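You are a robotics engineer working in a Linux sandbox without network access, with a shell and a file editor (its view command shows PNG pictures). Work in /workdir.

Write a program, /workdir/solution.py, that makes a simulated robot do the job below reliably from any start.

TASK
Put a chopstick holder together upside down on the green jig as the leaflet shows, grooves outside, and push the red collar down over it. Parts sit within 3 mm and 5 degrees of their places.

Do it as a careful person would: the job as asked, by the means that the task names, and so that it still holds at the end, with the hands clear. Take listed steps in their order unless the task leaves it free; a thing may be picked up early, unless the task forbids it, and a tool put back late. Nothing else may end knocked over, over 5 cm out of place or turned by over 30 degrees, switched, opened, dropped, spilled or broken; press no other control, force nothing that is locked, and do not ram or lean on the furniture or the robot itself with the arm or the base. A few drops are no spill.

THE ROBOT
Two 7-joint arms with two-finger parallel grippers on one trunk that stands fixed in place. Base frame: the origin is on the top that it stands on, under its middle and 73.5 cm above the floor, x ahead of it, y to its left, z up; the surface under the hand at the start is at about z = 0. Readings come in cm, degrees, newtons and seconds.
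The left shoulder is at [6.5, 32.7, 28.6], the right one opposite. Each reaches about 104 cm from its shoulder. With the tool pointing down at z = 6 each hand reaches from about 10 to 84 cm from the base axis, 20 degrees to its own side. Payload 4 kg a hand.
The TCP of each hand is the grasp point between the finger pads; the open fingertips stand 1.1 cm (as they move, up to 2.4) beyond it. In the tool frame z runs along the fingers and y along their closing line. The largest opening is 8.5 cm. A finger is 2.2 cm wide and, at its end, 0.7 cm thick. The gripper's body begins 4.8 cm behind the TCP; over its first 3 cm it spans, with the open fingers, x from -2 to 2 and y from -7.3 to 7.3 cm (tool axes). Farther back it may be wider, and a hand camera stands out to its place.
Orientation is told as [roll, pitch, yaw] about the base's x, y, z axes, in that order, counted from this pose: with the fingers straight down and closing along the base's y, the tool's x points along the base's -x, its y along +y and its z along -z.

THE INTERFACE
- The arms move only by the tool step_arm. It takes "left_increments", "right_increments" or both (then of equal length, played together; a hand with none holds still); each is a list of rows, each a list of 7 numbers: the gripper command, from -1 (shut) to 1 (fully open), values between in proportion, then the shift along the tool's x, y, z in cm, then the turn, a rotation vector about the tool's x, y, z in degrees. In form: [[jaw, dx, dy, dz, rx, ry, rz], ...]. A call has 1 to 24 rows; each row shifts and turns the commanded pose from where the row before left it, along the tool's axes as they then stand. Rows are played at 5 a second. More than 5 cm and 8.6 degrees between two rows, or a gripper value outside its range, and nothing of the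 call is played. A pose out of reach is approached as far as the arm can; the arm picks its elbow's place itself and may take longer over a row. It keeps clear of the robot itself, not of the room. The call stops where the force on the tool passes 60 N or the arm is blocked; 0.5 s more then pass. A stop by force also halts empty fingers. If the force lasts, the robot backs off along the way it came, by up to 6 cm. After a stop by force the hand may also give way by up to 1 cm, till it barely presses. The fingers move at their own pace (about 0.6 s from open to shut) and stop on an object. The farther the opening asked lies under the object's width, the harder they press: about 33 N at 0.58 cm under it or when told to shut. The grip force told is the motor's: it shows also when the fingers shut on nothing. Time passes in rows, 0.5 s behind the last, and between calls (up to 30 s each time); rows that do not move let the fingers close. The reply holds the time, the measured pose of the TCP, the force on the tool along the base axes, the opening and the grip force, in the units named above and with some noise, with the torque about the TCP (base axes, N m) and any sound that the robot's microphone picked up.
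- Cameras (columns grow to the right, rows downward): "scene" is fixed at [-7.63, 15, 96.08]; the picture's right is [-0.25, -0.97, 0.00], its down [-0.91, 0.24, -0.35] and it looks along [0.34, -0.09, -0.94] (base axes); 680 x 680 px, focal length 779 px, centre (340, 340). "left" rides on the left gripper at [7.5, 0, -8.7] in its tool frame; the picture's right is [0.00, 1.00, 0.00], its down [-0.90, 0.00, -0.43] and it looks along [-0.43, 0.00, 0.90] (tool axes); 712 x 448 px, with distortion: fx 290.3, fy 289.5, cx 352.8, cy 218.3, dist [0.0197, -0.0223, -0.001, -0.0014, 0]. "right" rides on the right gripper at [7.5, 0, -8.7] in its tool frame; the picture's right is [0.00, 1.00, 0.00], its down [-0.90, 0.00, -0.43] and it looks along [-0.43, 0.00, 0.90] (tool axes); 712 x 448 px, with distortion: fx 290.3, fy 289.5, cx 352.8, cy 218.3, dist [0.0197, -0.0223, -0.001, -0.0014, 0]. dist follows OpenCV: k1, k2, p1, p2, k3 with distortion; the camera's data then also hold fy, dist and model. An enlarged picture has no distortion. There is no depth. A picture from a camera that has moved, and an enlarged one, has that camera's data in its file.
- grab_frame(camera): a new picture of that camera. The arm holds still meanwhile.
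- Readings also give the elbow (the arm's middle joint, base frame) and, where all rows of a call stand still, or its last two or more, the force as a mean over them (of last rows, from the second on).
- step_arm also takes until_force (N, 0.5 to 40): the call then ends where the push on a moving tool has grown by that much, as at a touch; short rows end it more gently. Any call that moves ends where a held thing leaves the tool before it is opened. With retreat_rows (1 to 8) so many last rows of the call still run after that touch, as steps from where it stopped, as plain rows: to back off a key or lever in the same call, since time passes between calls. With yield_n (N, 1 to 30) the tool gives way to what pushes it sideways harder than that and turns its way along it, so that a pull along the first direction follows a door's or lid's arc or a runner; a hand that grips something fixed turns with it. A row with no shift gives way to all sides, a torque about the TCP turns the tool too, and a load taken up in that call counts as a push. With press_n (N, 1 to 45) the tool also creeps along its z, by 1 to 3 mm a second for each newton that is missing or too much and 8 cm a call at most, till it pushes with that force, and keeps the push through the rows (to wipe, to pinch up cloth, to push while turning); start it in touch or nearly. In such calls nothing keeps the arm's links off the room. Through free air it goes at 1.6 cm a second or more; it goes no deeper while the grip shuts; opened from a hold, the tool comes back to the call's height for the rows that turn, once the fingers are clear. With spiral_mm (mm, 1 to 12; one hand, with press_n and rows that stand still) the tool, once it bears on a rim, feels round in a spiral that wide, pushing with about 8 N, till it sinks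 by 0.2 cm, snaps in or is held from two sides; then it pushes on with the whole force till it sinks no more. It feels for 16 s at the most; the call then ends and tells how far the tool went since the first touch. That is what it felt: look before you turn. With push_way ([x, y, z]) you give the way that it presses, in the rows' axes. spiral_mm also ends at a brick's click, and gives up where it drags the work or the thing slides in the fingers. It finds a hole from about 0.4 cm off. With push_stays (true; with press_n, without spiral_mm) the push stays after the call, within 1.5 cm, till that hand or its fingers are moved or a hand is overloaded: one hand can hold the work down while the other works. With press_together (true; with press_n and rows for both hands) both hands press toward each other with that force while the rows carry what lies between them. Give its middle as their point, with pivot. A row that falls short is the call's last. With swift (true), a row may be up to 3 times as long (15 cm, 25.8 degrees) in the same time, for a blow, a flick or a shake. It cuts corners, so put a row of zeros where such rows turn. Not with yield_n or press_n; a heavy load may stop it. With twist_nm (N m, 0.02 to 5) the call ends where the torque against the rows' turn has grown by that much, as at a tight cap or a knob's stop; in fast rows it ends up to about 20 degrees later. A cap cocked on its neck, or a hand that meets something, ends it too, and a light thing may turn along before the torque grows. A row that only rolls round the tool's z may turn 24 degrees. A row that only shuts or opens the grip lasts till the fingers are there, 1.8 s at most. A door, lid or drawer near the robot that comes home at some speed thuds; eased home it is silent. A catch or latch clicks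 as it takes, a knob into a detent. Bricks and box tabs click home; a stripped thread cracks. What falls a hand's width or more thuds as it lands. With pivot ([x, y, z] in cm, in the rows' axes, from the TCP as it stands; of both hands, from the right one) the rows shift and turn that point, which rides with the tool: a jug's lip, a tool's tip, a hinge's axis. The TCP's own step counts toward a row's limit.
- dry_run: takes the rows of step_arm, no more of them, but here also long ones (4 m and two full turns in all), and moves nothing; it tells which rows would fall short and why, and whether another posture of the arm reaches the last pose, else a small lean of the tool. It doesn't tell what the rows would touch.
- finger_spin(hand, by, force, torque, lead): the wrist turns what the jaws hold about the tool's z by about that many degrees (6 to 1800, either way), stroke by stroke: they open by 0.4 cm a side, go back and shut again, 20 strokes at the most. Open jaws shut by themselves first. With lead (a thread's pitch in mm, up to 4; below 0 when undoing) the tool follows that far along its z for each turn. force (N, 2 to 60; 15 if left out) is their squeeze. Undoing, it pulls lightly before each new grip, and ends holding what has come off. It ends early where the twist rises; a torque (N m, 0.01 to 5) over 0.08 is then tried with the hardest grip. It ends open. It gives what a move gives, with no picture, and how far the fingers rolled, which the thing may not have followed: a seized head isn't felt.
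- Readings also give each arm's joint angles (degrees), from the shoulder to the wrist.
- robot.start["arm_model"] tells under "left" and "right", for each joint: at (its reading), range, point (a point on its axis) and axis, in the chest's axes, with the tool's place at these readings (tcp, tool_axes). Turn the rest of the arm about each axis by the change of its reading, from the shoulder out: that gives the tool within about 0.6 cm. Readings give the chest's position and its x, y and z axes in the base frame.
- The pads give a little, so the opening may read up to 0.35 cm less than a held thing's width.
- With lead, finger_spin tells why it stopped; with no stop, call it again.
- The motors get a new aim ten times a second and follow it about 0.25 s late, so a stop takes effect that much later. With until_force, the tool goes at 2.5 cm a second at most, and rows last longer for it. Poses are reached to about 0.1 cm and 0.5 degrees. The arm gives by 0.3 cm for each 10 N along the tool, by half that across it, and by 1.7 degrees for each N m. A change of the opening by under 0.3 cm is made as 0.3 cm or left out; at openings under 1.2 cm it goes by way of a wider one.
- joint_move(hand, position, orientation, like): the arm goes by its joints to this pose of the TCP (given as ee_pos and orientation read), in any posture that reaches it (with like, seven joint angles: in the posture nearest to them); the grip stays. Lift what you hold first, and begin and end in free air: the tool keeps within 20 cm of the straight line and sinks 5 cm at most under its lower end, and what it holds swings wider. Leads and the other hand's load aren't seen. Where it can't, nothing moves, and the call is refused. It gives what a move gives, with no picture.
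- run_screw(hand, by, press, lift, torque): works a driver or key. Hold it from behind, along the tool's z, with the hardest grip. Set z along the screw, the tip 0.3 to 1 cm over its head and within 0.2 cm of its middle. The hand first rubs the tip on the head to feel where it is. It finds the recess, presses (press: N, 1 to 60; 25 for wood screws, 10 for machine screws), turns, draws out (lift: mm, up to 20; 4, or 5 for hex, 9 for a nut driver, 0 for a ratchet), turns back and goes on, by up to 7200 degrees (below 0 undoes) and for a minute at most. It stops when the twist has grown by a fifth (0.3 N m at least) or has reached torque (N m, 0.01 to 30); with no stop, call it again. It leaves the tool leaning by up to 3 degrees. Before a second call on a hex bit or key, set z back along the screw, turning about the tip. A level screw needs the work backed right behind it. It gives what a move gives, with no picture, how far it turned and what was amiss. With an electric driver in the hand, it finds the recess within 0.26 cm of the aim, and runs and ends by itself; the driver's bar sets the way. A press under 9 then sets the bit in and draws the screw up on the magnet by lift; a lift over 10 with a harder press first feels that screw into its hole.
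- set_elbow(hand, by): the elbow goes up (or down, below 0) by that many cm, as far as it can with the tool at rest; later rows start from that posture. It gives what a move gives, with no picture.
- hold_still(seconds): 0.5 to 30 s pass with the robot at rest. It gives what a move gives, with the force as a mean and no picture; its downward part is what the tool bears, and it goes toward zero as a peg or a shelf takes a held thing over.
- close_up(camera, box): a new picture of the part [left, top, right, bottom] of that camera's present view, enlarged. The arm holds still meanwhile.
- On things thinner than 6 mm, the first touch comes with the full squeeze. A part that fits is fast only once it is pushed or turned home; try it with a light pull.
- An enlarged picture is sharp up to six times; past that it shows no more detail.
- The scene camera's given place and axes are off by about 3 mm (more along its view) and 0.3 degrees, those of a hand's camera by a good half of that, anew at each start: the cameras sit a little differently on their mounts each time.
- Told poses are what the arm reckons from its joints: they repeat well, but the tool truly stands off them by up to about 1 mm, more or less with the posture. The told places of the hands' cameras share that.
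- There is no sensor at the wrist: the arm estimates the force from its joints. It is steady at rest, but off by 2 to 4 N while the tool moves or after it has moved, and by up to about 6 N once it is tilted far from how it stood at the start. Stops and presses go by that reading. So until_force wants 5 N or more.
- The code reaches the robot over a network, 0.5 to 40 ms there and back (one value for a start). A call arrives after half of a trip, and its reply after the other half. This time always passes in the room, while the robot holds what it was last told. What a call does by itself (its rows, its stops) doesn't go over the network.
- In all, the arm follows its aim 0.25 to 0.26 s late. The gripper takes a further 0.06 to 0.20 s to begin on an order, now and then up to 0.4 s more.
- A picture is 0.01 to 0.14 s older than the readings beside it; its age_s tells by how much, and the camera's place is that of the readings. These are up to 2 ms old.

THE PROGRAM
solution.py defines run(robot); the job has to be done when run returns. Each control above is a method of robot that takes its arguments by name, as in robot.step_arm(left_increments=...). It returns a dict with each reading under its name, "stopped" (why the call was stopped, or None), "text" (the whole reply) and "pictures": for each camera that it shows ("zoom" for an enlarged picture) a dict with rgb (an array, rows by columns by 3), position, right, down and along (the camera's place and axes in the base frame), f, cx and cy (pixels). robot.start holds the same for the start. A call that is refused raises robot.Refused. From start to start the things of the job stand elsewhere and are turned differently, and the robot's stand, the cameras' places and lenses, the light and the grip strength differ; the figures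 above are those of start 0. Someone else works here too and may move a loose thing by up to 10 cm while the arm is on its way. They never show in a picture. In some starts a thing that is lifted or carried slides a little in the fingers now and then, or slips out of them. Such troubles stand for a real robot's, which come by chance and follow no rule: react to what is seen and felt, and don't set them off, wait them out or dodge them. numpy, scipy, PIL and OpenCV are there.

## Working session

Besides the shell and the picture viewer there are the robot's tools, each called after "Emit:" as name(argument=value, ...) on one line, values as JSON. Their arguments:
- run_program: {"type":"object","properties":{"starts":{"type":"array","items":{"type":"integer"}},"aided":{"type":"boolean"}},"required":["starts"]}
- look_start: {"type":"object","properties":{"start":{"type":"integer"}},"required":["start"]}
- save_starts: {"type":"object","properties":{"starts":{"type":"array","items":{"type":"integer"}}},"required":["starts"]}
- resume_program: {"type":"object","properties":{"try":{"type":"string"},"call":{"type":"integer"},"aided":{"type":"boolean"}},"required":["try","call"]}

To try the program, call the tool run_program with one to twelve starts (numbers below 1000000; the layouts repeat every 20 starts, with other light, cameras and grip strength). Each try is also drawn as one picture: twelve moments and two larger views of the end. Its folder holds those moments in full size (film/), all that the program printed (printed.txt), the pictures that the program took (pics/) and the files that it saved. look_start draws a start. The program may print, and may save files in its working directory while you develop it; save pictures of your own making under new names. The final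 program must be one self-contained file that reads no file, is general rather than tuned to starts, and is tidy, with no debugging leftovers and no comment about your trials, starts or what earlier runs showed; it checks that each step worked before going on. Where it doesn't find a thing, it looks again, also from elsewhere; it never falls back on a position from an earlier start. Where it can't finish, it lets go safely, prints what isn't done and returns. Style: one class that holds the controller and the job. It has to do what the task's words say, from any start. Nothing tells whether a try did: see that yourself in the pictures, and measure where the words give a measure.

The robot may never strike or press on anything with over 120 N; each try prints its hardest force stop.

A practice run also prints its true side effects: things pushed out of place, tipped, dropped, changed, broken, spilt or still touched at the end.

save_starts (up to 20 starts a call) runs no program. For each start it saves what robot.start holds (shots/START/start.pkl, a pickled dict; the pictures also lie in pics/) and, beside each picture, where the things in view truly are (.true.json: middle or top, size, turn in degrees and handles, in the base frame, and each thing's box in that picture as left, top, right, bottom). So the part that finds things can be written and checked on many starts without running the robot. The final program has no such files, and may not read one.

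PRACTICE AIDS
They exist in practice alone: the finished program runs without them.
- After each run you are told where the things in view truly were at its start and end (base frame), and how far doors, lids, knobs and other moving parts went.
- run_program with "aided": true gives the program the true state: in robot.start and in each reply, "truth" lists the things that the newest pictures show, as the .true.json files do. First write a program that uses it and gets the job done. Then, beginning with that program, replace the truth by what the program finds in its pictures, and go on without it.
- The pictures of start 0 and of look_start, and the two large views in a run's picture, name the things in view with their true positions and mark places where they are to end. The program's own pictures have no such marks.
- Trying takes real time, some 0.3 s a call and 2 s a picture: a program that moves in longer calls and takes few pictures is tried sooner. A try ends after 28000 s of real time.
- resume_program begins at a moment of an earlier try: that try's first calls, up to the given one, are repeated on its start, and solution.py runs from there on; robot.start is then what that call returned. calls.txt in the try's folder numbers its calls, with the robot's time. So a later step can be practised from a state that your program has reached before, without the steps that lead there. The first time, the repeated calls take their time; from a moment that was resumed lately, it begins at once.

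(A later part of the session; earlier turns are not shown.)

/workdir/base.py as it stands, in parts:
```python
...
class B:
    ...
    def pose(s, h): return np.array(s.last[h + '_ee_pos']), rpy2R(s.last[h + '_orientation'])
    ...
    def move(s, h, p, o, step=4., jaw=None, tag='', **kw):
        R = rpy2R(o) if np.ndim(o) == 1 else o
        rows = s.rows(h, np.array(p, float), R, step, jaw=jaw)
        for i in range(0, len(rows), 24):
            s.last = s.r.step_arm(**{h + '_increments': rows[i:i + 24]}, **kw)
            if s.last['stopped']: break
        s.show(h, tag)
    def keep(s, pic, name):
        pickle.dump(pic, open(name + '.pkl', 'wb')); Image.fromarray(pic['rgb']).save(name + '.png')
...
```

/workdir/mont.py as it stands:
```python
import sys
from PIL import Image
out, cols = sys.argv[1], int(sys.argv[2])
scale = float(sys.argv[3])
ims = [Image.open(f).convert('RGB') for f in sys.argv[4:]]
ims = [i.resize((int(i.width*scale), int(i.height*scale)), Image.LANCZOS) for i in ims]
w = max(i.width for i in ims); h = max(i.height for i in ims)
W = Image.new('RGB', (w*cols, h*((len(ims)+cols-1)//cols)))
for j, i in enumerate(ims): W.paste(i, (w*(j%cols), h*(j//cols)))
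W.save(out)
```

View /workdir/v/a.png

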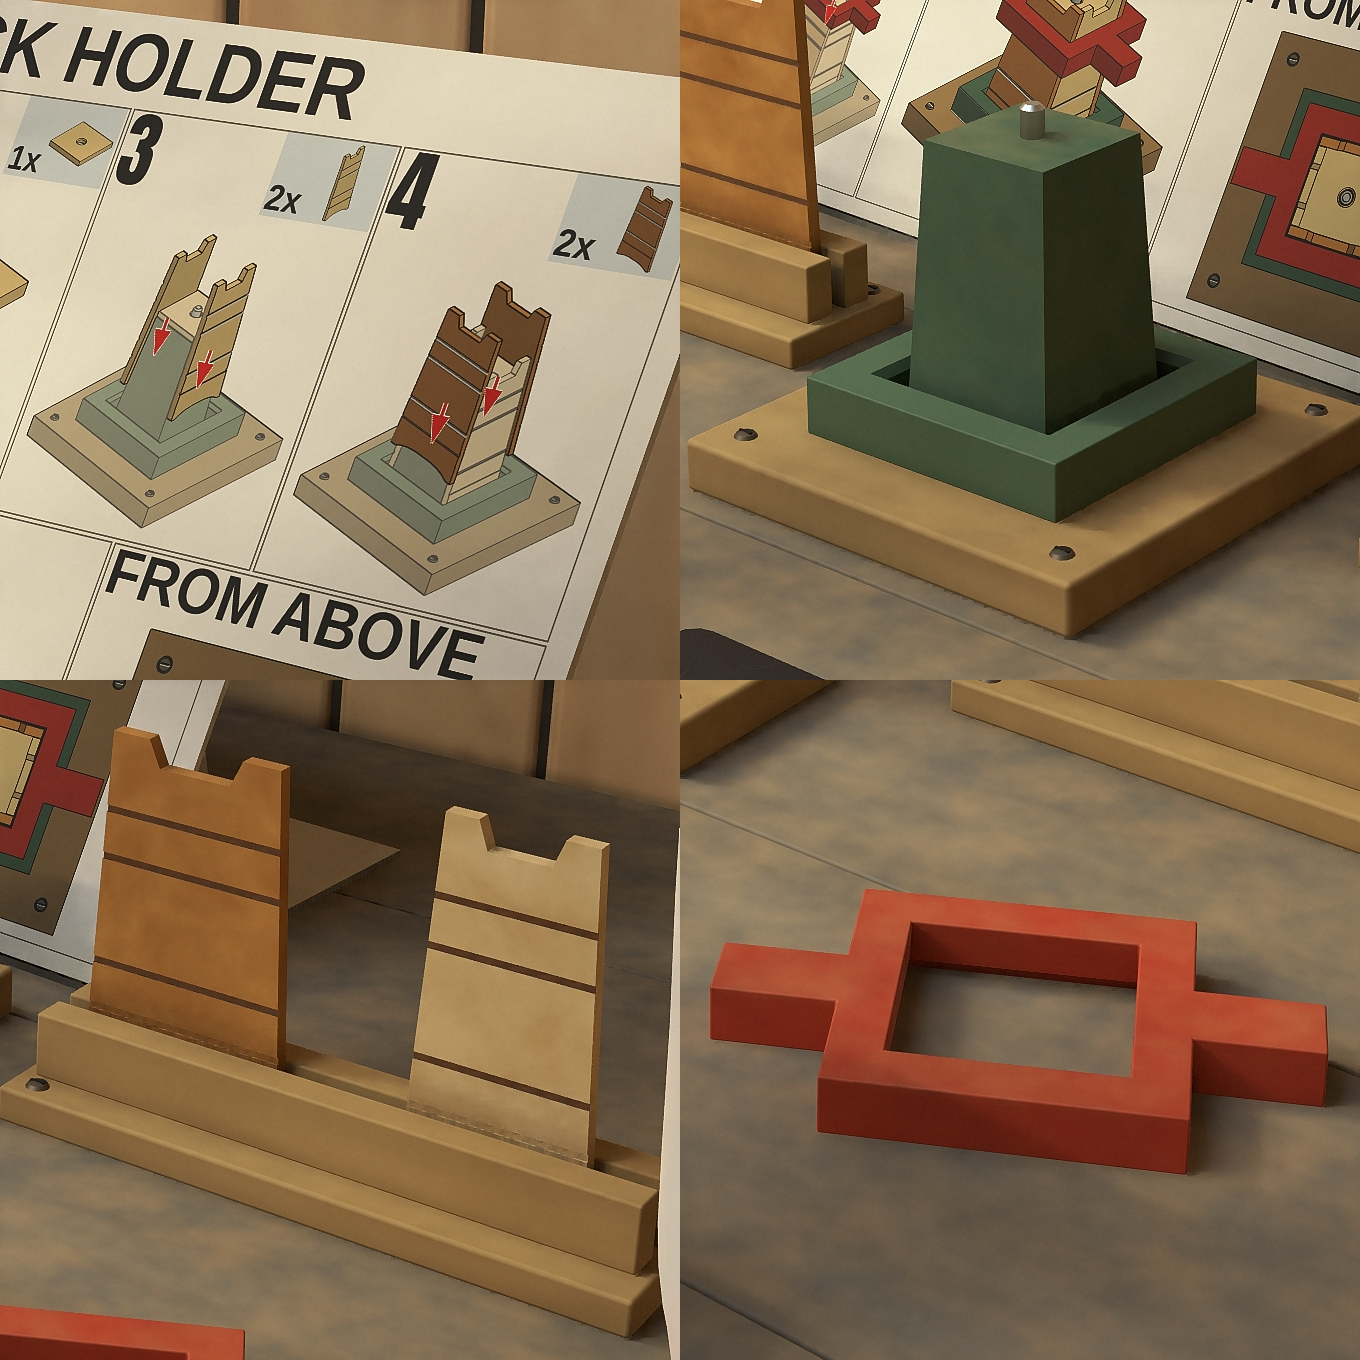

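View /workdir/v/b.png

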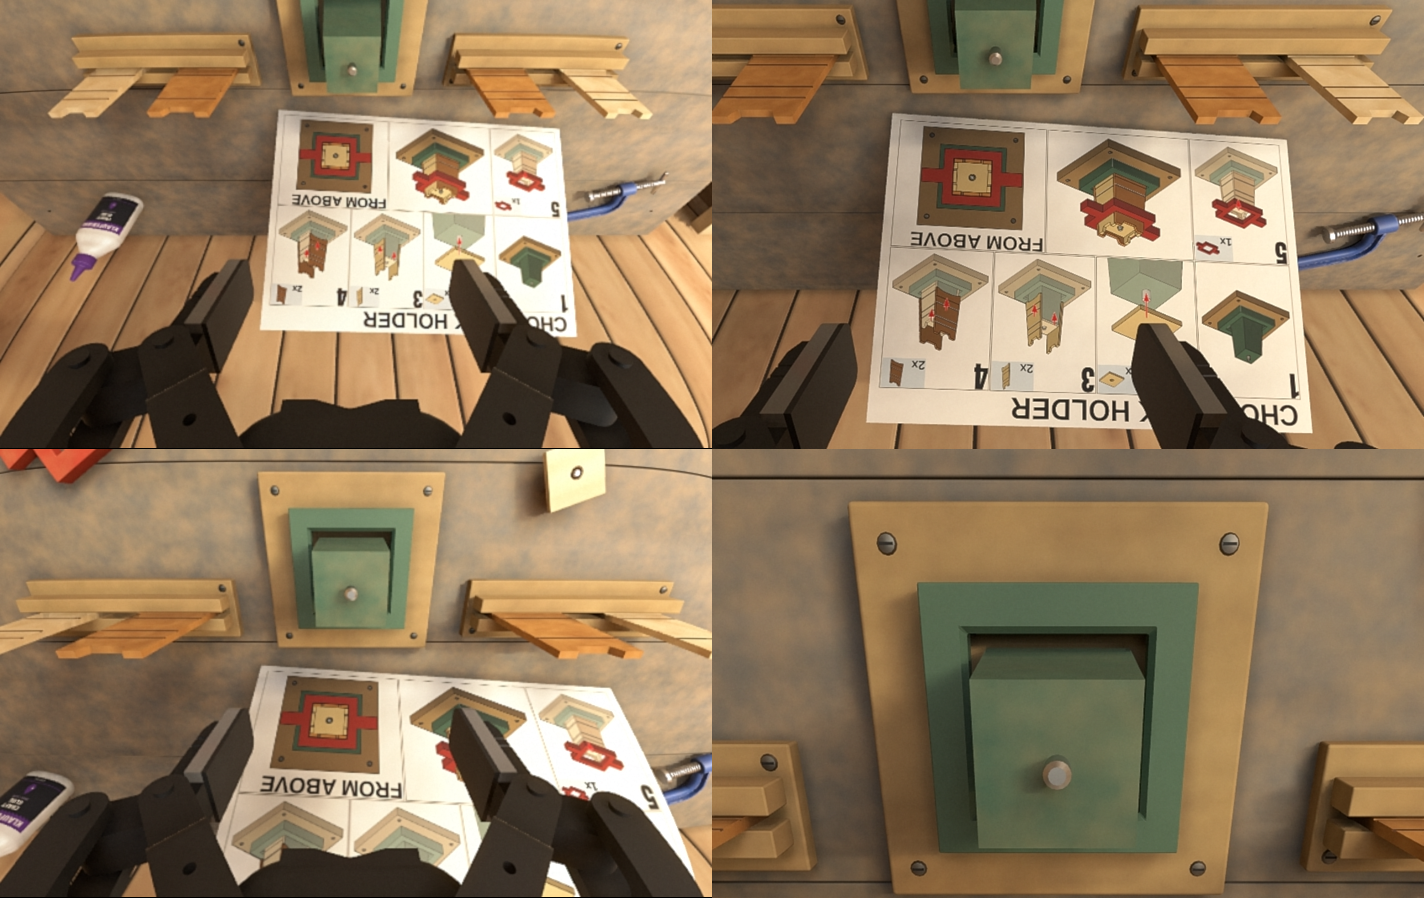

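```bash
cd /workdir; cat >> base.py <<'EOF'
    def cam(s, h):
        p, R = s.pose(h)
        return p + R @ np.array([7.5, 0, -8.7]), R @ np.array([0, 1., 0]), R @ np.array([-.902, 0, -.431]), R @ np.array([-.431, 0, .902])
    def zoom_at(s, h, P, rad, name):
        c, r, d, a = s.cam(h); v = np.array(P) - c
        u = 352.8 + 290.3 * (v @ r) / (v @ a); w = 218.3 + 290.3 * (v @ d) / (v @ a); k = 290.3 * rad / (v @ a)
        box = [max(0, u - k * 712 / 448), max(0, w - k), min(712, u + k * 712 / 448), min(448, w + k)]
        r = s.r.close_up(camera=h, box=[int(b) for b in box]); p = r['pictures']['zoom']; p['tool'] = s.pose(h); s.keep(p, name)
        return p
EOF
cat base.py > solution.py; cat >> solution.py <<'EOF'
def run(robot):
    b = B(robot)
    J = np.array([39, 16, 5.])
    b.move('left', [32, 55, 38], [0, 0, 0])
    b.move('right', [40, 16, 30], [0, -40, 0])
    b.zoom_at('right', [51, 12, 6], 6, 'l_above')
    b.zoom_at('right', [52, 26, 6], 6, 'l_done')
    b.zoom_at('right', [53, 38, 6], 6, 'l_5')
    b.move('right', [32, 16, 22], [0, 0, 0])
    b.zoom_at('right', J, 8, 'j0')
    b.move('right', [44, 16, 22], [0, 0, 0])
    b.zoom_at('right', J, 8, 'j1')
    b.move('right', [39, 16, 26], [0, 0, 0])
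    b.move('right', [39, 9, 22], [0, 0, 90])
    b.zoom_at('right', J, 8, 'j2')
    b.move('right', [39, 20, 22], [0, 0, 90])
    b.zoom_at('right', J, 8, 'j3')
    b.move('right', [33, 10, 22], [0, 0, 45])
    b.zoom_at('right', J, 8, 'j4')
    b.move('right', [26, 3, 16], [0, -30, 45])
    b.zoom_at('right', J, 8, 'j5')
    b.move('right', [24, 16, 12], [0, -35, 0])
    b.zoom_at('right', J, 7, 'j6')
    b.move('right', [26, -1, 12], [0, -35, 0])
    b.zoom_at('right', [39, -1, 7], 7, 's0')
    b.move('right', [26, -11.5, 12], [0, -35, 0])
    b.zoom_at('right', [39, -11.5, 7], 7, 's1')
    b.move('right', [24, -7.8, 12], [0, 0, 28])
    b.zoom_at('right', [21.4, -7.8, 1], 6, 'c0')
    b.move('right', [15, -11, 10], [0, 0, 28])
    b.zoom_at('right', [21.4, -7.8, 1], 6, 'c1')
    b.move('right', [30, -11, 30], [0, 0, 0])
    b.move('left', [31, 35, 25], [0, 0, 0])
    b.move('left', [27, 35, 10], [0, 0, 20])
    b.zoom_at('left', [27, 35, 2], 3.5, 'f0')
    b.move('left', [22, 33, 7], [0, -15, 20])
    b.zoom_at('left', [27, 35, 2], 3.5, 'f1')
EOF
```

```text
(no output)
```

Emit:
run_program(starts=[10], aided=true)

```text
start 10: the program ran to its end; ended at 35 s after 34 calls; force stops 0; side effects: none; picture: runs/004_start10/film.png
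truly, at the start (base frame, cm): wide side middle [39.0, 33.0, 7.1], turned -90.0 degrees; narrow side middle [39.0, 43.5, 7.1], turned -90.0 degrees; wide side middle [39.0, -1.0, 7.1], turned -90.0 degrees; narrow side middle [39.0, -11.5, 7.1], turned -90.0 degrees; square floor middle [27.0, 35.0, 1.9], turned -70.0 degrees; red collar middle [21.4, -7.8, 0.8], turned 118.0 degrees; leaflet middle [56.8, 25.8, 13.3], turned -94.0 degrees
truly, at the end (base frame, cm): wide side middle [39.0, 33.0, 7.1], turned -90.0 degrees; narrow side middle [39.0, 43.5, 7.1], turned -90.0 degrees; wide side middle [39.0, -1.0, 7.1], turned -90.0 degrees; narrow side middle [39.0, -11.5, 7.1], turned -90.0 degrees; square floor middle [27.0, 35.0, 1.9], turned -70.0 degrees; red collar middle [21.4, -7.8, 0.8], turned 118.0 degrees; leaflet middle [56.8, 25.8, 13.3], turned -94.0 degrees
 [0.1, 0.1, 0.1] F [-0.7, -0.3, 1.3] M [-0.06, -0.07, 0.12] gap 8.53 0.1 J [49.5, 47.5, -6.4, 50.1, 4.6, 82.6, 125.7] stop None []
 right t 7.7 [38.97, 16.01, 25.97] [0.0, -0.2, 0.0] F [-1.0, 0.7, 0.4] M [-0.06, -0.09, 0.05] gap 8.53 0.0 J [52.9, 41.6, -7.1, 54.6, 4.9, 84.0, 121.3] stop None []
 right t 11.0 [39.04, 8.98, 21.97] [-0.1, 0.0, 89.8] F [-0.1, -0.8, 0.0] M [0.19, 0.07, 0.18] gap 8.53 0.0 J [19.1, 64.0, -91.9, 73.5, 65.6, 98.8, 175.0] stop None []
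 right t 12.6 [38.75, 16.2, 21.98] [-0.2, -0.2, 89.7] F [-1.2, -0.4, 0.3] M [0.08, -0.22, 0.16] gap 8.53 0.0 J [33.7, 78.1, -115.1, 58.9, 92.6, 117.3, 175.1] stop None []
 right t 14.6 [33.01, 9.99, 22.02] [-0.2, -0.2, 44.9] F [0.0, 0.6, 1.2] M [-0.12, 0.08, 0.1] gap 8.53 0.1 J [22.4, 64.2, -95.1, 79.6, 65.6, 99.2, 119.7] stop None []
 right t 16.4 [25.96, 3.0, 16.1] [0.3, -29.9, 45.2] F [-0.8, -0.2, 0.3] M [-0.02, 0.07, 0.12] gap 8.53 0.1 J [14.3, 50.1, -90.2, 132.6, 90.3, 69.8, 72.9] stop None []
 right t 18.5 [24.04, 16.06, 11.93] [-0.2, -34.9, -0.2] F [-1.1, -0.7, 0.0] M [-0.06, -0.12, 0.2] gap 8.53 0.2 J [55.7, 60.0, -63.5, 94.2, 82.2, 91.6, 39.2] stop None []
 right t 20.4 [26.06, -1.08, 12.06] [0.0, -35.0, -0.1] F [0.0, 0.7, 0.5] M [-0.24, 0.07, -0.02] gap 8.53 0.1 J [40.5, 50.7, -69.8, 127.2, 80.4, 85.3, 22.1] stop None []
 right t 22.3 [26.08, -11.43, 11.99] [0.1, -34.8, 0.3] F [-0.5, 1.2, 0.9] M [-0.33, 0.03, -0.01] gap 8.53 0.1 J [32.6, 56.7, -85.6, 145.3, 77.5, 95.2, 7.2] stop None []
 right t 24.3 [24.0, -7.84, 12.02] [0.2, 0.0, 28.1] F [-0.4, 0.3, 0.8] M [0.03, -0.14, 0.06] gap 8.53 0.0 J [6.9, 76.4, -107.9, 125.7, 68.5, 95.9, 72.2] stop None []
 right t 25.7 [15.0, -11.06, 9.93] [-0.4, -0.5, 27.9] F [-0.4, -1.3, 1.9] M [0.24, -0.01, 0.11] gap 8.53 0.1 J [18.2, 71.0, -105.5, 139.3, 66.2, 86.0, 48.9] stop None []
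 right t 27.9 [30.2, -10.96, 29.84] [0.1, 0.7, -0.1] F [-1.0, -0.2, 2.0] M [-0.09, -0.08, 0.11] gap 8.53 0.2 J [-10.6, 53.7, -114.8, 102.4, 47.7, 101.5, 75.2] stop None []
 left t 29.8 [31.0, 34.91, 25.01] [-0.1, -0.1, -0.1] F [-1.2, 1.4, -0.1] M [-0.16, -0.3, 0.12] gap 8.53 0.1 J [-22.4, -3.5, -16.5, 121.0, -1.2, 62.3, -173.4] stop None []
 left t 33.8 [26.98, 34.98, 10.02] [0.1, 0.2, 20.4] F [0.0, 0.5, 0.8] M [-0.11, 0.0, -0.03] gap 8.53 0.0 J [-138.4, -21.8, -113.9, 143.3, -37.9, 33.6, -144.5] stop None []
 left t 34.8 [26.68, 34.87, 9.86] [0.3, -0.9, 20.4] F [-0.2, 2.2, -0.5] M [-0.3, -0.25, 0.02] gap 8.53 0.1 J [-137.4, -21.1, -113.8, 144.8, -38.8, 31.3, -144.2] stop None []
```

```bash
cd /workdir; R=runs/004_start10; python3 mont.py v/a.png 2 1.25 $R/l_above.png $R/l_done.png $R/l_5.png $R/j6.png;  python3 mont.py v/b.png 2 1 $R/j0.png $R/j1.png $R/j2.png $R/j3.png $R/j4.png $R/j5.png; python3 mont.py v/c.png 2 1 $R/s0.png $R/s1.png $R/c0.png $R/c1.png $R/f0.png $R/f1.png
```

```text
(no output)
```

View /workdir/v/a.png

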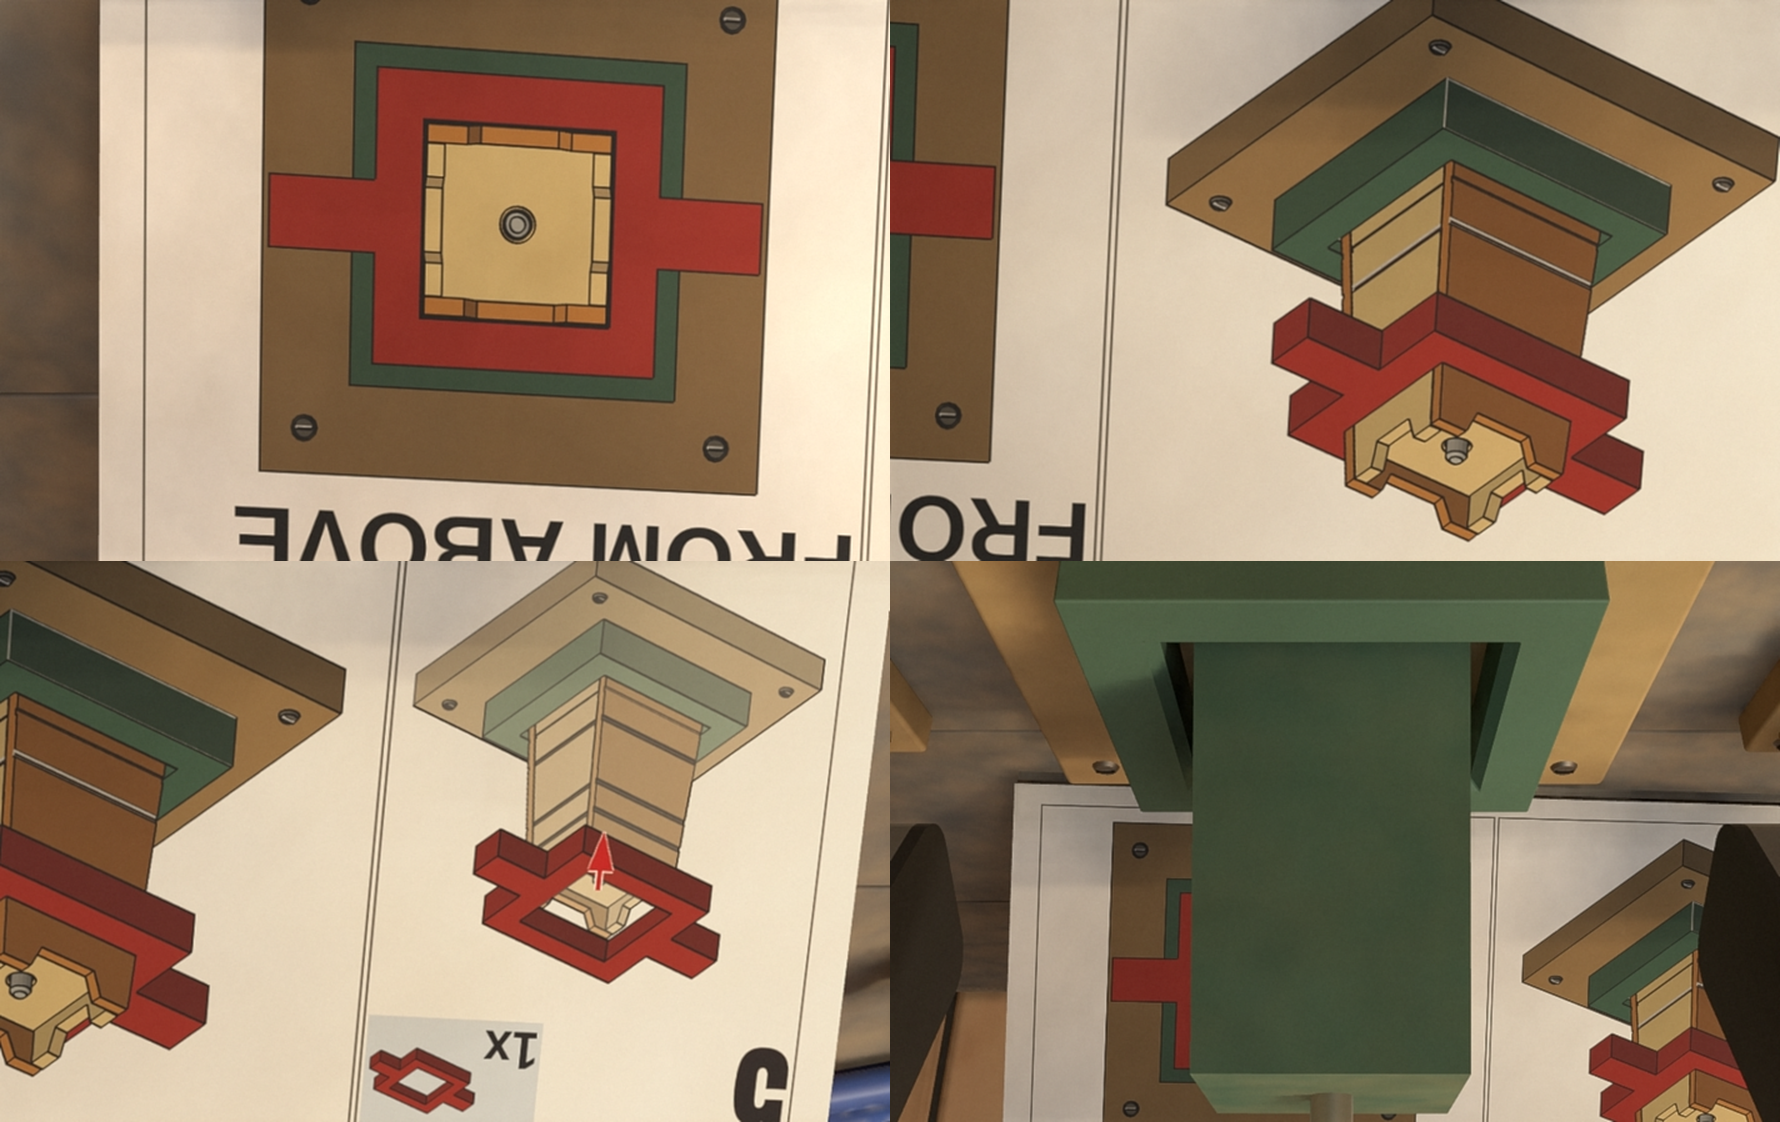

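View /workdir/v/b.png

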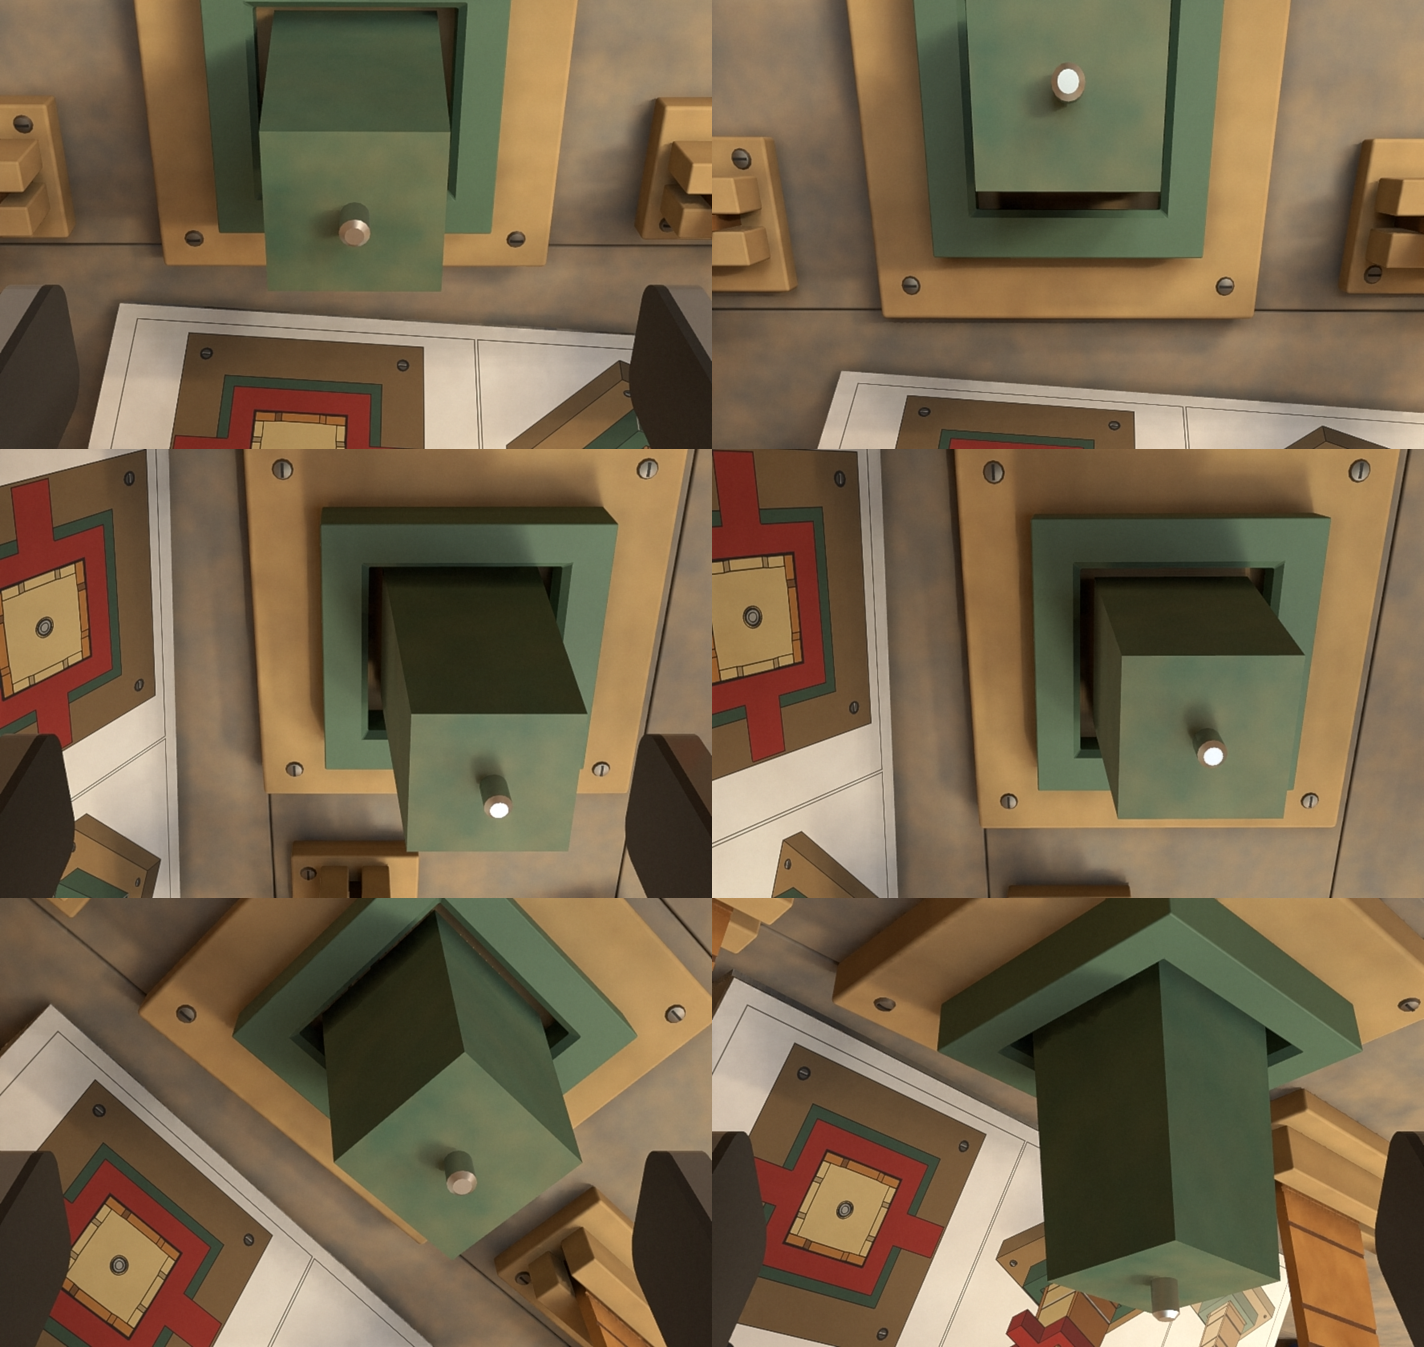

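View /workdir/v/c.png

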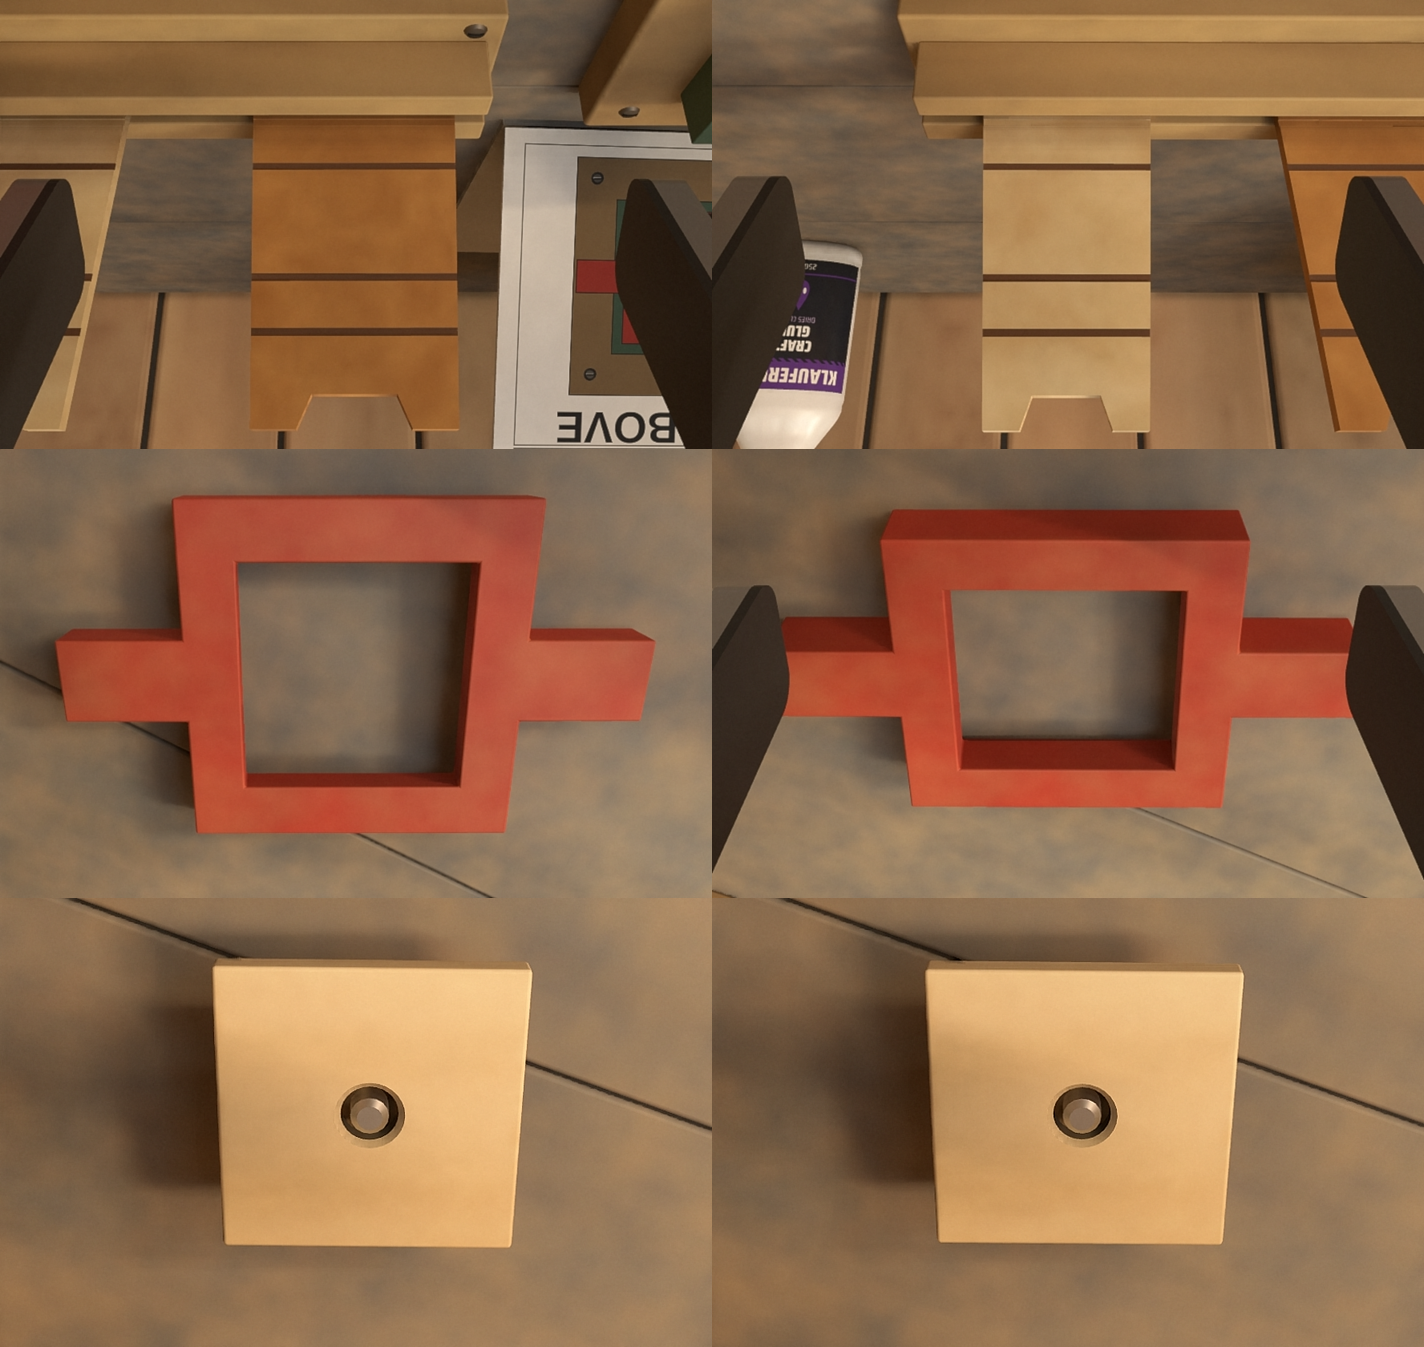

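```bash
cd /workdir; cat > tri.py <<'EOF'
import numpy as np, pickle
np.set_printoptions(precision=2,suppress=True,linewidth=200)
def L(n,R='runs/004_start10'): return pickle.load(open(f'{R}/{n}.pkl','rb'))
def ray(p,u,v):
    d=p['along']+p['right']*(u-p['cx'])/p['f']+p['down']*(v-p['cy'])/p['f']; return p['position'], d/np.linalg.norm(d)
def tri(*obs):
    A=np.zeros((3,3));b=np.zeros(3)
    for p,u,v in obs:
        o,d=ray(p,u,v);M=np.eye(3)-np.outer(d,d);A+=M;b+=M@o
    return np.linalg.solve(A,b)
def onz(p,u,v,z):
    o,d=ray(p,u,v); return o+d*(z-o[2])/d[2]
def onx(p,u,v,x):
    o,d=ray(p,u,v); return o+d*(x-o[0])/d[0]
if __name__=='__main__':
    j=[L(f'j{i}') for i in range(7)]
    print('core top', tri((j[0],260,131),(j[2],586,265),(j[4],464,154)), tri((j[0],441,291),(j[2],407,402),(j[1],447,191)))
    print('rim outer', tri((j[0],492,233),(j[2],326,319),(j[1],490,257)), tri((j[0],218,233),(j[2],322,75),(j[1],223,257)))
    print('rim inner', tri((j[2],362,291),(j[1],455,217),(j[3],362,308)), tri((j[2],362,114),(j[1],254,217),(j[3],361,114)))
    print('board', tri((j[0],549,264),(j[2],265,343),(j[1],543,317)), tri((j[0],163,264),(j[1],171,317),(j[4],140,117)))
    print('pin top', tri((j[0],354,233),(j[2],499,360),(j[1],356,81)))
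    print('core bottom', tri((j[3],383,128),(j[2],381,119)), onz(j[3],383,128,1.8), onz(j[3],537,128,1.8))
    s=L('s0')
    for uv in [(252,120),(455,120),(250,430),(459,430),(296,430),(312,396),(397,396),(412,430),(350,166),(350,277),(350,331)]: print('wide',onx(s,*uv,38.7))
    s=L('s1')
    for uv in [(271,120),(439,120),(270,432),(438,432),(309,432),(319,397),(389,397),(401,432),(350,167),(350,278),(350,332)]: print('narrow',onx(s,*uv,38.7))
    c=L('c0')
    P=[onz(c,u,v-449,1.6) for u,v in [(173,499),(546,499),(504,832),(197,832),(235,562),(481,562),(461,786),(246,786),(56,642),(65,720),(655,642),(640,720)]]
    for a,b in [(0,1),(1,2),(2,3),(4,5),(5,6),(6,7),(7,4),(8,9),(10,11),(8,10)]: print(a,b,np.linalg.norm(P[a]-P[b]))
    c=L('f0')
    P=[onz(c,u,v-898,2.1) for u,v in [(213,967),(532,969),(511,1247),(225,1245),(337,1114),(405,1114),(342,1114),(399,1114),(350,1114),(389,1114)]]
    for a,b in [(0,1),(1,2),(2,3),(4,5),(6,7),(8,9)]: print(a,b,np.linalg.norm(P[a]-P[b]))
EOF
python3 tri.py
```

```text
core top [32.66 13.6  11.43] [37.46 18.39 11.44]
rim outer [40.21 21.15  3.47] [40.17 10.81  3.6 ]
rim inner [38.76 19.66  3.74] [38.76 12.23  3.89]
board [43.03 24.08  1.19] [42.84  8.08  1.73]
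pin top [35.03 15.99 12.46]
core bottom [38.   13.1   2.07] [37.95 13.14  1.8 ] [32.12 13.16  1.8 ]
wide [38.7  -4.44  3.48]
wide [38.7   2.3   3.48]
wide [38.7  -3.9  12.87]
wide [38.7   1.82 12.87]
wide [38.7  -2.64 12.87]
wide [38.7  -2.22 12.01]
wide [38.7   0.15 12.01]
wide [38.7   0.54 12.87]
wide [38.7  -1.18  5.12]
wide [38.7  -1.17  8.69]
wide [38.7  -1.17 10.25]
narrow [ 38.7  -14.36   3.46]
narrow [38.7  -8.79  3.45]
narrow [ 38.7  -13.86  12.88]
narrow [38.7  -9.27 12.88]
narrow [ 38.7  -12.79  12.88]
narrow [ 38.7  -12.54  11.99]
narrow [ 38.7  -10.6   11.99]
narrow [ 38.7  -10.28  12.88]
narrow [ 38.7  -11.73   5.13]
narrow [ 38.7  -11.71   8.68]
narrow [ 38.7  -11.69  10.24]
0 1 8.768547601309349
1 2 8.765359424833582
2 3 8.760816696166634
4 5 5.982460339478748
5 6 5.923789822875426
6 7 5.959384099208961
7 4 5.920608864723731
8 9 2.0707453565843372
10 11 2.0728076444939427
8 10 15.234205851505136
0 1 4.689122818558111
1 2 4.70817313074908
2 3 4.694991180535494
4 5 1.057585474676708
6 7 0.8865056362355468
8 9 0.6065567134929131
```

```bash
cd /workdir; cat > fit.py <<'EOF'
import numpy as np, cv2, pickle
from scipy.spatial.transform import Rotation as Rot
from scipy.optimize import least_squares
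from scipy.ndimage import map_coordinates
np.set_printoptions(precision=3,suppress=True,linewidth=200)
class V:
    def __init__(s,p):
        s.p=p; s.rgb=p['rgb']; s.img=cv2.GaussianBlur(np.sqrt(p['rgb'].astype(np.float32)+4)*16,(0,0),0.8)
        s.C=np.array(p['position']); A=np.array([p['right'],p['down'],p['along']]); u,_,vt=np.linalg.svd(A); s.A=u@vt
        s.f=p['f']; s.c=np.array([p['cx'],p['cy']])
    def cam(s,k):
        return s.C+k[:3]@s.A, Rot.from_rotvec(np.radians(k[3:6])).as_matrix()@s.A
    def proj(s,P,k):
        C,A=s.cam(k); q=(P-C)@A.T
        return q[:,:2]/q[:,2:]*s.f*(1+k[6]/100)+s.c-0.5
def sq(h,z): return np.array([[h,h,z],[-h,h,z],[-h,-h,z],[h,-h,z]],float)
def ring(P): return [(P[i],P[(i+1)%len(P)]) for i in range(len(P))]
def hull(P):
    from scipy.spatial import ConvexHull
    return np.unique(np.round(ConvexHull(P).equations,6),axis=0)
def hidden(P,C,solids,eps=0.03):
    out=np.zeros(len(P),bool)
    for E in solids:
        a=P@E[:,:3].T+E[:,3]+eps; d=(C-P)@E[:,:3].T
        with np.errstate(all='ignore'): t=-a/d
        t0=np.where(d<0,t,0).max(1); t1=np.where(d>0,t,1).min(1)
        out|=np.maximum(t0,0)<np.minimum(t1,1)
    return out
def samples(edges,n=20):
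    t=np.linspace(.08,.92,n)[:,None]
    return np.vstack([a+t*(b-a) for a,b in edges]), np.vstack([np.tile((b-a)/np.linalg.norm(b-a),(n,1)) for a,b in edges])
def search(v,uv,nr,r):
    s=np.arange(-r-1,r+1.01,.5); tg=np.c_[-nr[:,1],nr[:,0]]; prof=0
    for o in (-2,0,2):
        q=uv[:,None]+s[None,:,None]*nr[:,None]+o*tg[:,None]
        prof=prof+cv2.remap(v.img,q[...,0].astype(np.float32),q[...,1].astype(np.float32),cv2.INTER_LINEAR,borderMode=cv2.BORDER_REPLICATE)/3
    g=np.linalg.norm(prof[:,2:]-prof[:,:-2],axis=2); s=s[1:-1]
    pk=(g[:,1:-1]>g[:,:-2])&(g[:,1:-1]>=g[:,2:])
    sc=np.where(pk,np.minimum(g[:,1:-1],12)*np.exp(-(s[1:-1]/r)**2),0); i=sc.argmax(1)+1; j=np.arange(len(g))
    a,b,c=g[j,i-1],g[j,i],g[j,i+1]
    return s[i]+.25*(a-c)/np.minimum(a-2*b+c,-1e-6), (sc.max(1)>1.2)
def solve(views,model,x0,sig,radii=(10,6,3,3,2),draw=None):
    x=np.array(x0,float); x0=x.copy(); sig=np.array(sig,float)
    for r in radii:
        obs=[]; edges,solids=model(x[7:]); P,T=samples(edges)
        for v in views:
            uv=v.proj(P,x); t=v.proj(P+.01*T,x)-uv; t/=np.linalg.norm(t,axis=1)[:,None]; nr=np.c_[-t[:,1],t[:,0]]
            h,w=v.rgb.shape[:2]; ok=(uv>4).all(1)&(uv<[w-4,h-4]).all(1)&~hidden(P,v.cam(x)[0],solids)
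            d,g=search(v,uv,nr,r); ok&=g
            obs.append((v,ok,(uv+d[:,None]*nr)[ok],nr[ok]))
        def res(x):
            P,_=samples(model(x[7:],False)[0])
            return np.concatenate([((v.proj(P[ok],x)-q)*n).sum(1) for v,ok,q,n in obs]+[(x-x0)/sig*.5])
        x=least_squares(res,x,loss='soft_l1',f_scale=r/6,x_scale=sig).x
        e=res(x)[:-len(x)]; print(r,len(e),np.median(abs(e)))
    if draw:
        P,_=samples(model(x[7:])[0]); ims=[]
        for v,ok,q,n in obs:
            im=np.ascontiguousarray(v.rgb[...,::-1])
            for a,b in zip(v.proj(P[ok],x),q):
                cv2.circle(im,tuple(np.round(a*16).astype(int)),20,(255,255,0) if np.linalg.norm(a-b)<1 else (0,0,255),-1,cv2.LINE_AA,4)
            ims.append(im)
        if len(ims)%2: ims.append(ims[0]*0)
        cv2.imwrite(draw,np.vstack([np.hstack(ims[i:i+2]) for i in range(0,len(ims),2)]))
    return x
EOF
cat > mj.py <<'EOF'
from fit import *
from tri import L
vs=[V(L(f'j{i}')) for i in range(7)]+[V(L('r2z','runs/003_start10'))]
def jig(x,full=True):
    cx,cy,yaw,ct,zt,cb,ro,zr,ri,rl,zl,zb=x
    R=Rot.from_euler('z',yaw,degrees=True).as_matrix(); W=lambda P:P@R.T+[cx,cy,0]
    top,bot=W(sq(ct,zt)),W(sq(cb,1.6))
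    e=ring(top)+list(zip(top,bot))+ring(W(sq(ro,zr)))+ring(W(sq(ri,zr)))+ring(W(sq(ro,zb)))+ring(W(sq(rl,zl)))
    if not full: return e,None
    so=[hull(np.vstack([top,bot]))]
    for i in range(4):
        so.append(hull(np.vstack([W(q)[[i,(i+1)%4]] for q in (sq(ro,zr),sq(ri,zr),sq(ro,1.6),sq(rl,1.6),sq(rl,zl))])))
    return e,so
x=solve(vs,jig,[0]*7+[35.05,16,0,2.4,11.45,2.9,5.17,3.6,3.72,3.55,2.8,1.6],[.2]*3+[.2]*3+[.01]+[1]*12,draw='v/a.png',radii=(8,5,3,3,2,2))
print(x[:7]); print(dict(zip('cx,cy,yaw,ct,zt,cb,ro,zr,ri,rl,zl,zb'.split(','),x[7:].round(3).tolist())))
EOF
python3 mj.py
```

```text
8 2277 0.41082242959725107
5 2293 0.396058372925534
3 2278 0.3781023925728092
3 2281 0.38345784620629186
2 2216 0.37829539408402274
2 2219 0.3863460971533261
[ 0.01  0.07 -0.36  0.03 -0.1   0.06  0.  ]
{'cx': 34.987, 'cy': 16.021, 'yaw': -0.046, 'ct': 2.429, 'zt': 11.75, 'cb': 2.944, 'ro': 5.18, 'zr': 3.841, 'ri': 3.74, 'rl': 3.51, 'zl': 3.146, 'zb': 1.866}
```

```bash
cd /workdir; cat > mj2.py <<'EOF'
from fit import *
from tri import L
vs=[V(L(f'j{i}')) for i in range(7)]+[V(L(n)) for n in ('c0','c1','s0','s1')]
def side(y,wt,wb,no,ni,zn):
    o=np.array([[-wb,1.2],[-wt,13],[-no,13],[-ni,zn],[ni,zn],[no,13],[wt,13],[wb,1.2]])
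    P=np.c_[np.full(8,38.7),y+o[:,0],o[:,1]]
    P[0]=P[0]+(P[1]-P[0])*.25; P[7]=P[7]+(P[6]-P[7])*.25
    return ring(P)[:7]
def jig(x,full=True):
    cx,cy,yaw,ct,zt,cb,ro,zr,ri,rl,zl,zb,kx,ky,kyaw,ko,ki,hl,hw,wt,wb,nt,nb,no,ni,zn,no2,ni2=x
    R=Rot.from_euler('z',yaw,degrees=True).as_matrix(); W=lambda P:P@R.T+[cx,cy,0]
    top,bot=W(sq(ct,zt)),W(sq(cb,1.8))
    e=ring(top)+list(zip(top,bot))+ring(W(sq(ro,zr)))+ring(W(sq(ri,zr)))+ring(W(sq(ro,zb)))+ring(W(sq(rl,zl)))
    R2=Rot.from_euler('z',kyaw,degrees=True).as_matrix(); K=lambda P:np.array(P)@R2.T+[kx,ky,0]
    q=[(ko,ko),(-ko,ko),(-ko,hw),(-hl,hw),(-hl,-hw),(-ko,-hw),(-ko,-ko),(ko,-ko),(ko,-hw),(hl,-hw),(hl,hw),(ko,hw)]
    e+=ring(K([(a,b,1.6) for a,b in q]))+ring(K(sq(ki,1.6)))
    e+=side(-1,wt,wb,no,ni,zn)+side(-11.5,nt,nb,no2,ni2,zn)
    if not full: return e,None
    so=[hull(np.vstack([top,bot]))]
    for i in range(4):
        so.append(hull(np.vstack([W(q)[[i,(i+1)%4]] for q in (sq(ro,zr),sq(ri,zr),sq(ro,1.6),sq(rl,1.6),sq(rl,zl))])))
    return e,so
x=solve(vs,jig,[0,.07,-.36,0,-.1,.06,0]+[34.99,16.02,0,2.43,11.75,2.94,5.18,3.84,3.74,3.5,3.1,1.86, 21.4,-7.8,118,4.48,3.04,7.78,1.06,2.88,3.5,2.3,2.9,1.6,1.2,12.1,1.27,.97],[.3]*3+[.2]*3+[.01]+[1]*28,draw='v/a.png',radii=(14,8,5,3,3,2,2))
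print(x[:7]); print(dict(zip('cx,cy,yaw,ct,zt,cb,ro,zr,ri,rl,zl,zb,kx,ky,kyaw,ko,ki,hl,hw,wt,wb,nt,nb,no,ni,zn,no2,ni2'.split(','),x[7:].round(3).tolist())))
EOF
python3 mj2.py; python3 -c "
from PIL import Image
i=Image.open('/workdir/v/a.png'); i.crop((0,449*2,1424,449*6)).resize((1068,1347)).save('/workdir/v/a.png')"
```

```text
14 3010 0.6219942951975672
8 2985 0.5410623959405799
5 3003 0.47366832400728986
3 2983 0.4502922784299271
3 2995 0.46525530200350684
2 2950 0.4244630785535169
2 2958 0.40377820643535983
[-0.    0.01 -0.33  0.09 -0.12  0.03  0.06]
{'cx': 34.991, 'cy': 16.016, 'yaw': -0.033, 'ct': 2.427, 'zt': 11.705, 'cb': 2.93, 'ro': 5.174, 'zr': 3.804, 'ri': 3.738, 'rl': 3.478, 'zl': 3.487, 'zb': 1.829, 'kx': 21.407, 'ky': -7.792, 'kyaw': 118.044, 'ko': 4.471, 'ki': 3.032, 'hl': 7.757, 'hw': 1.085, 'wt': 2.917, 'wb': 3.513, 'nt': 2.33, 'nb': 2.931, 'no': 1.629, 'ni': 1.215, 'zn': 12.123, 'no2': 1.31, 'ni2': 0.927}
```

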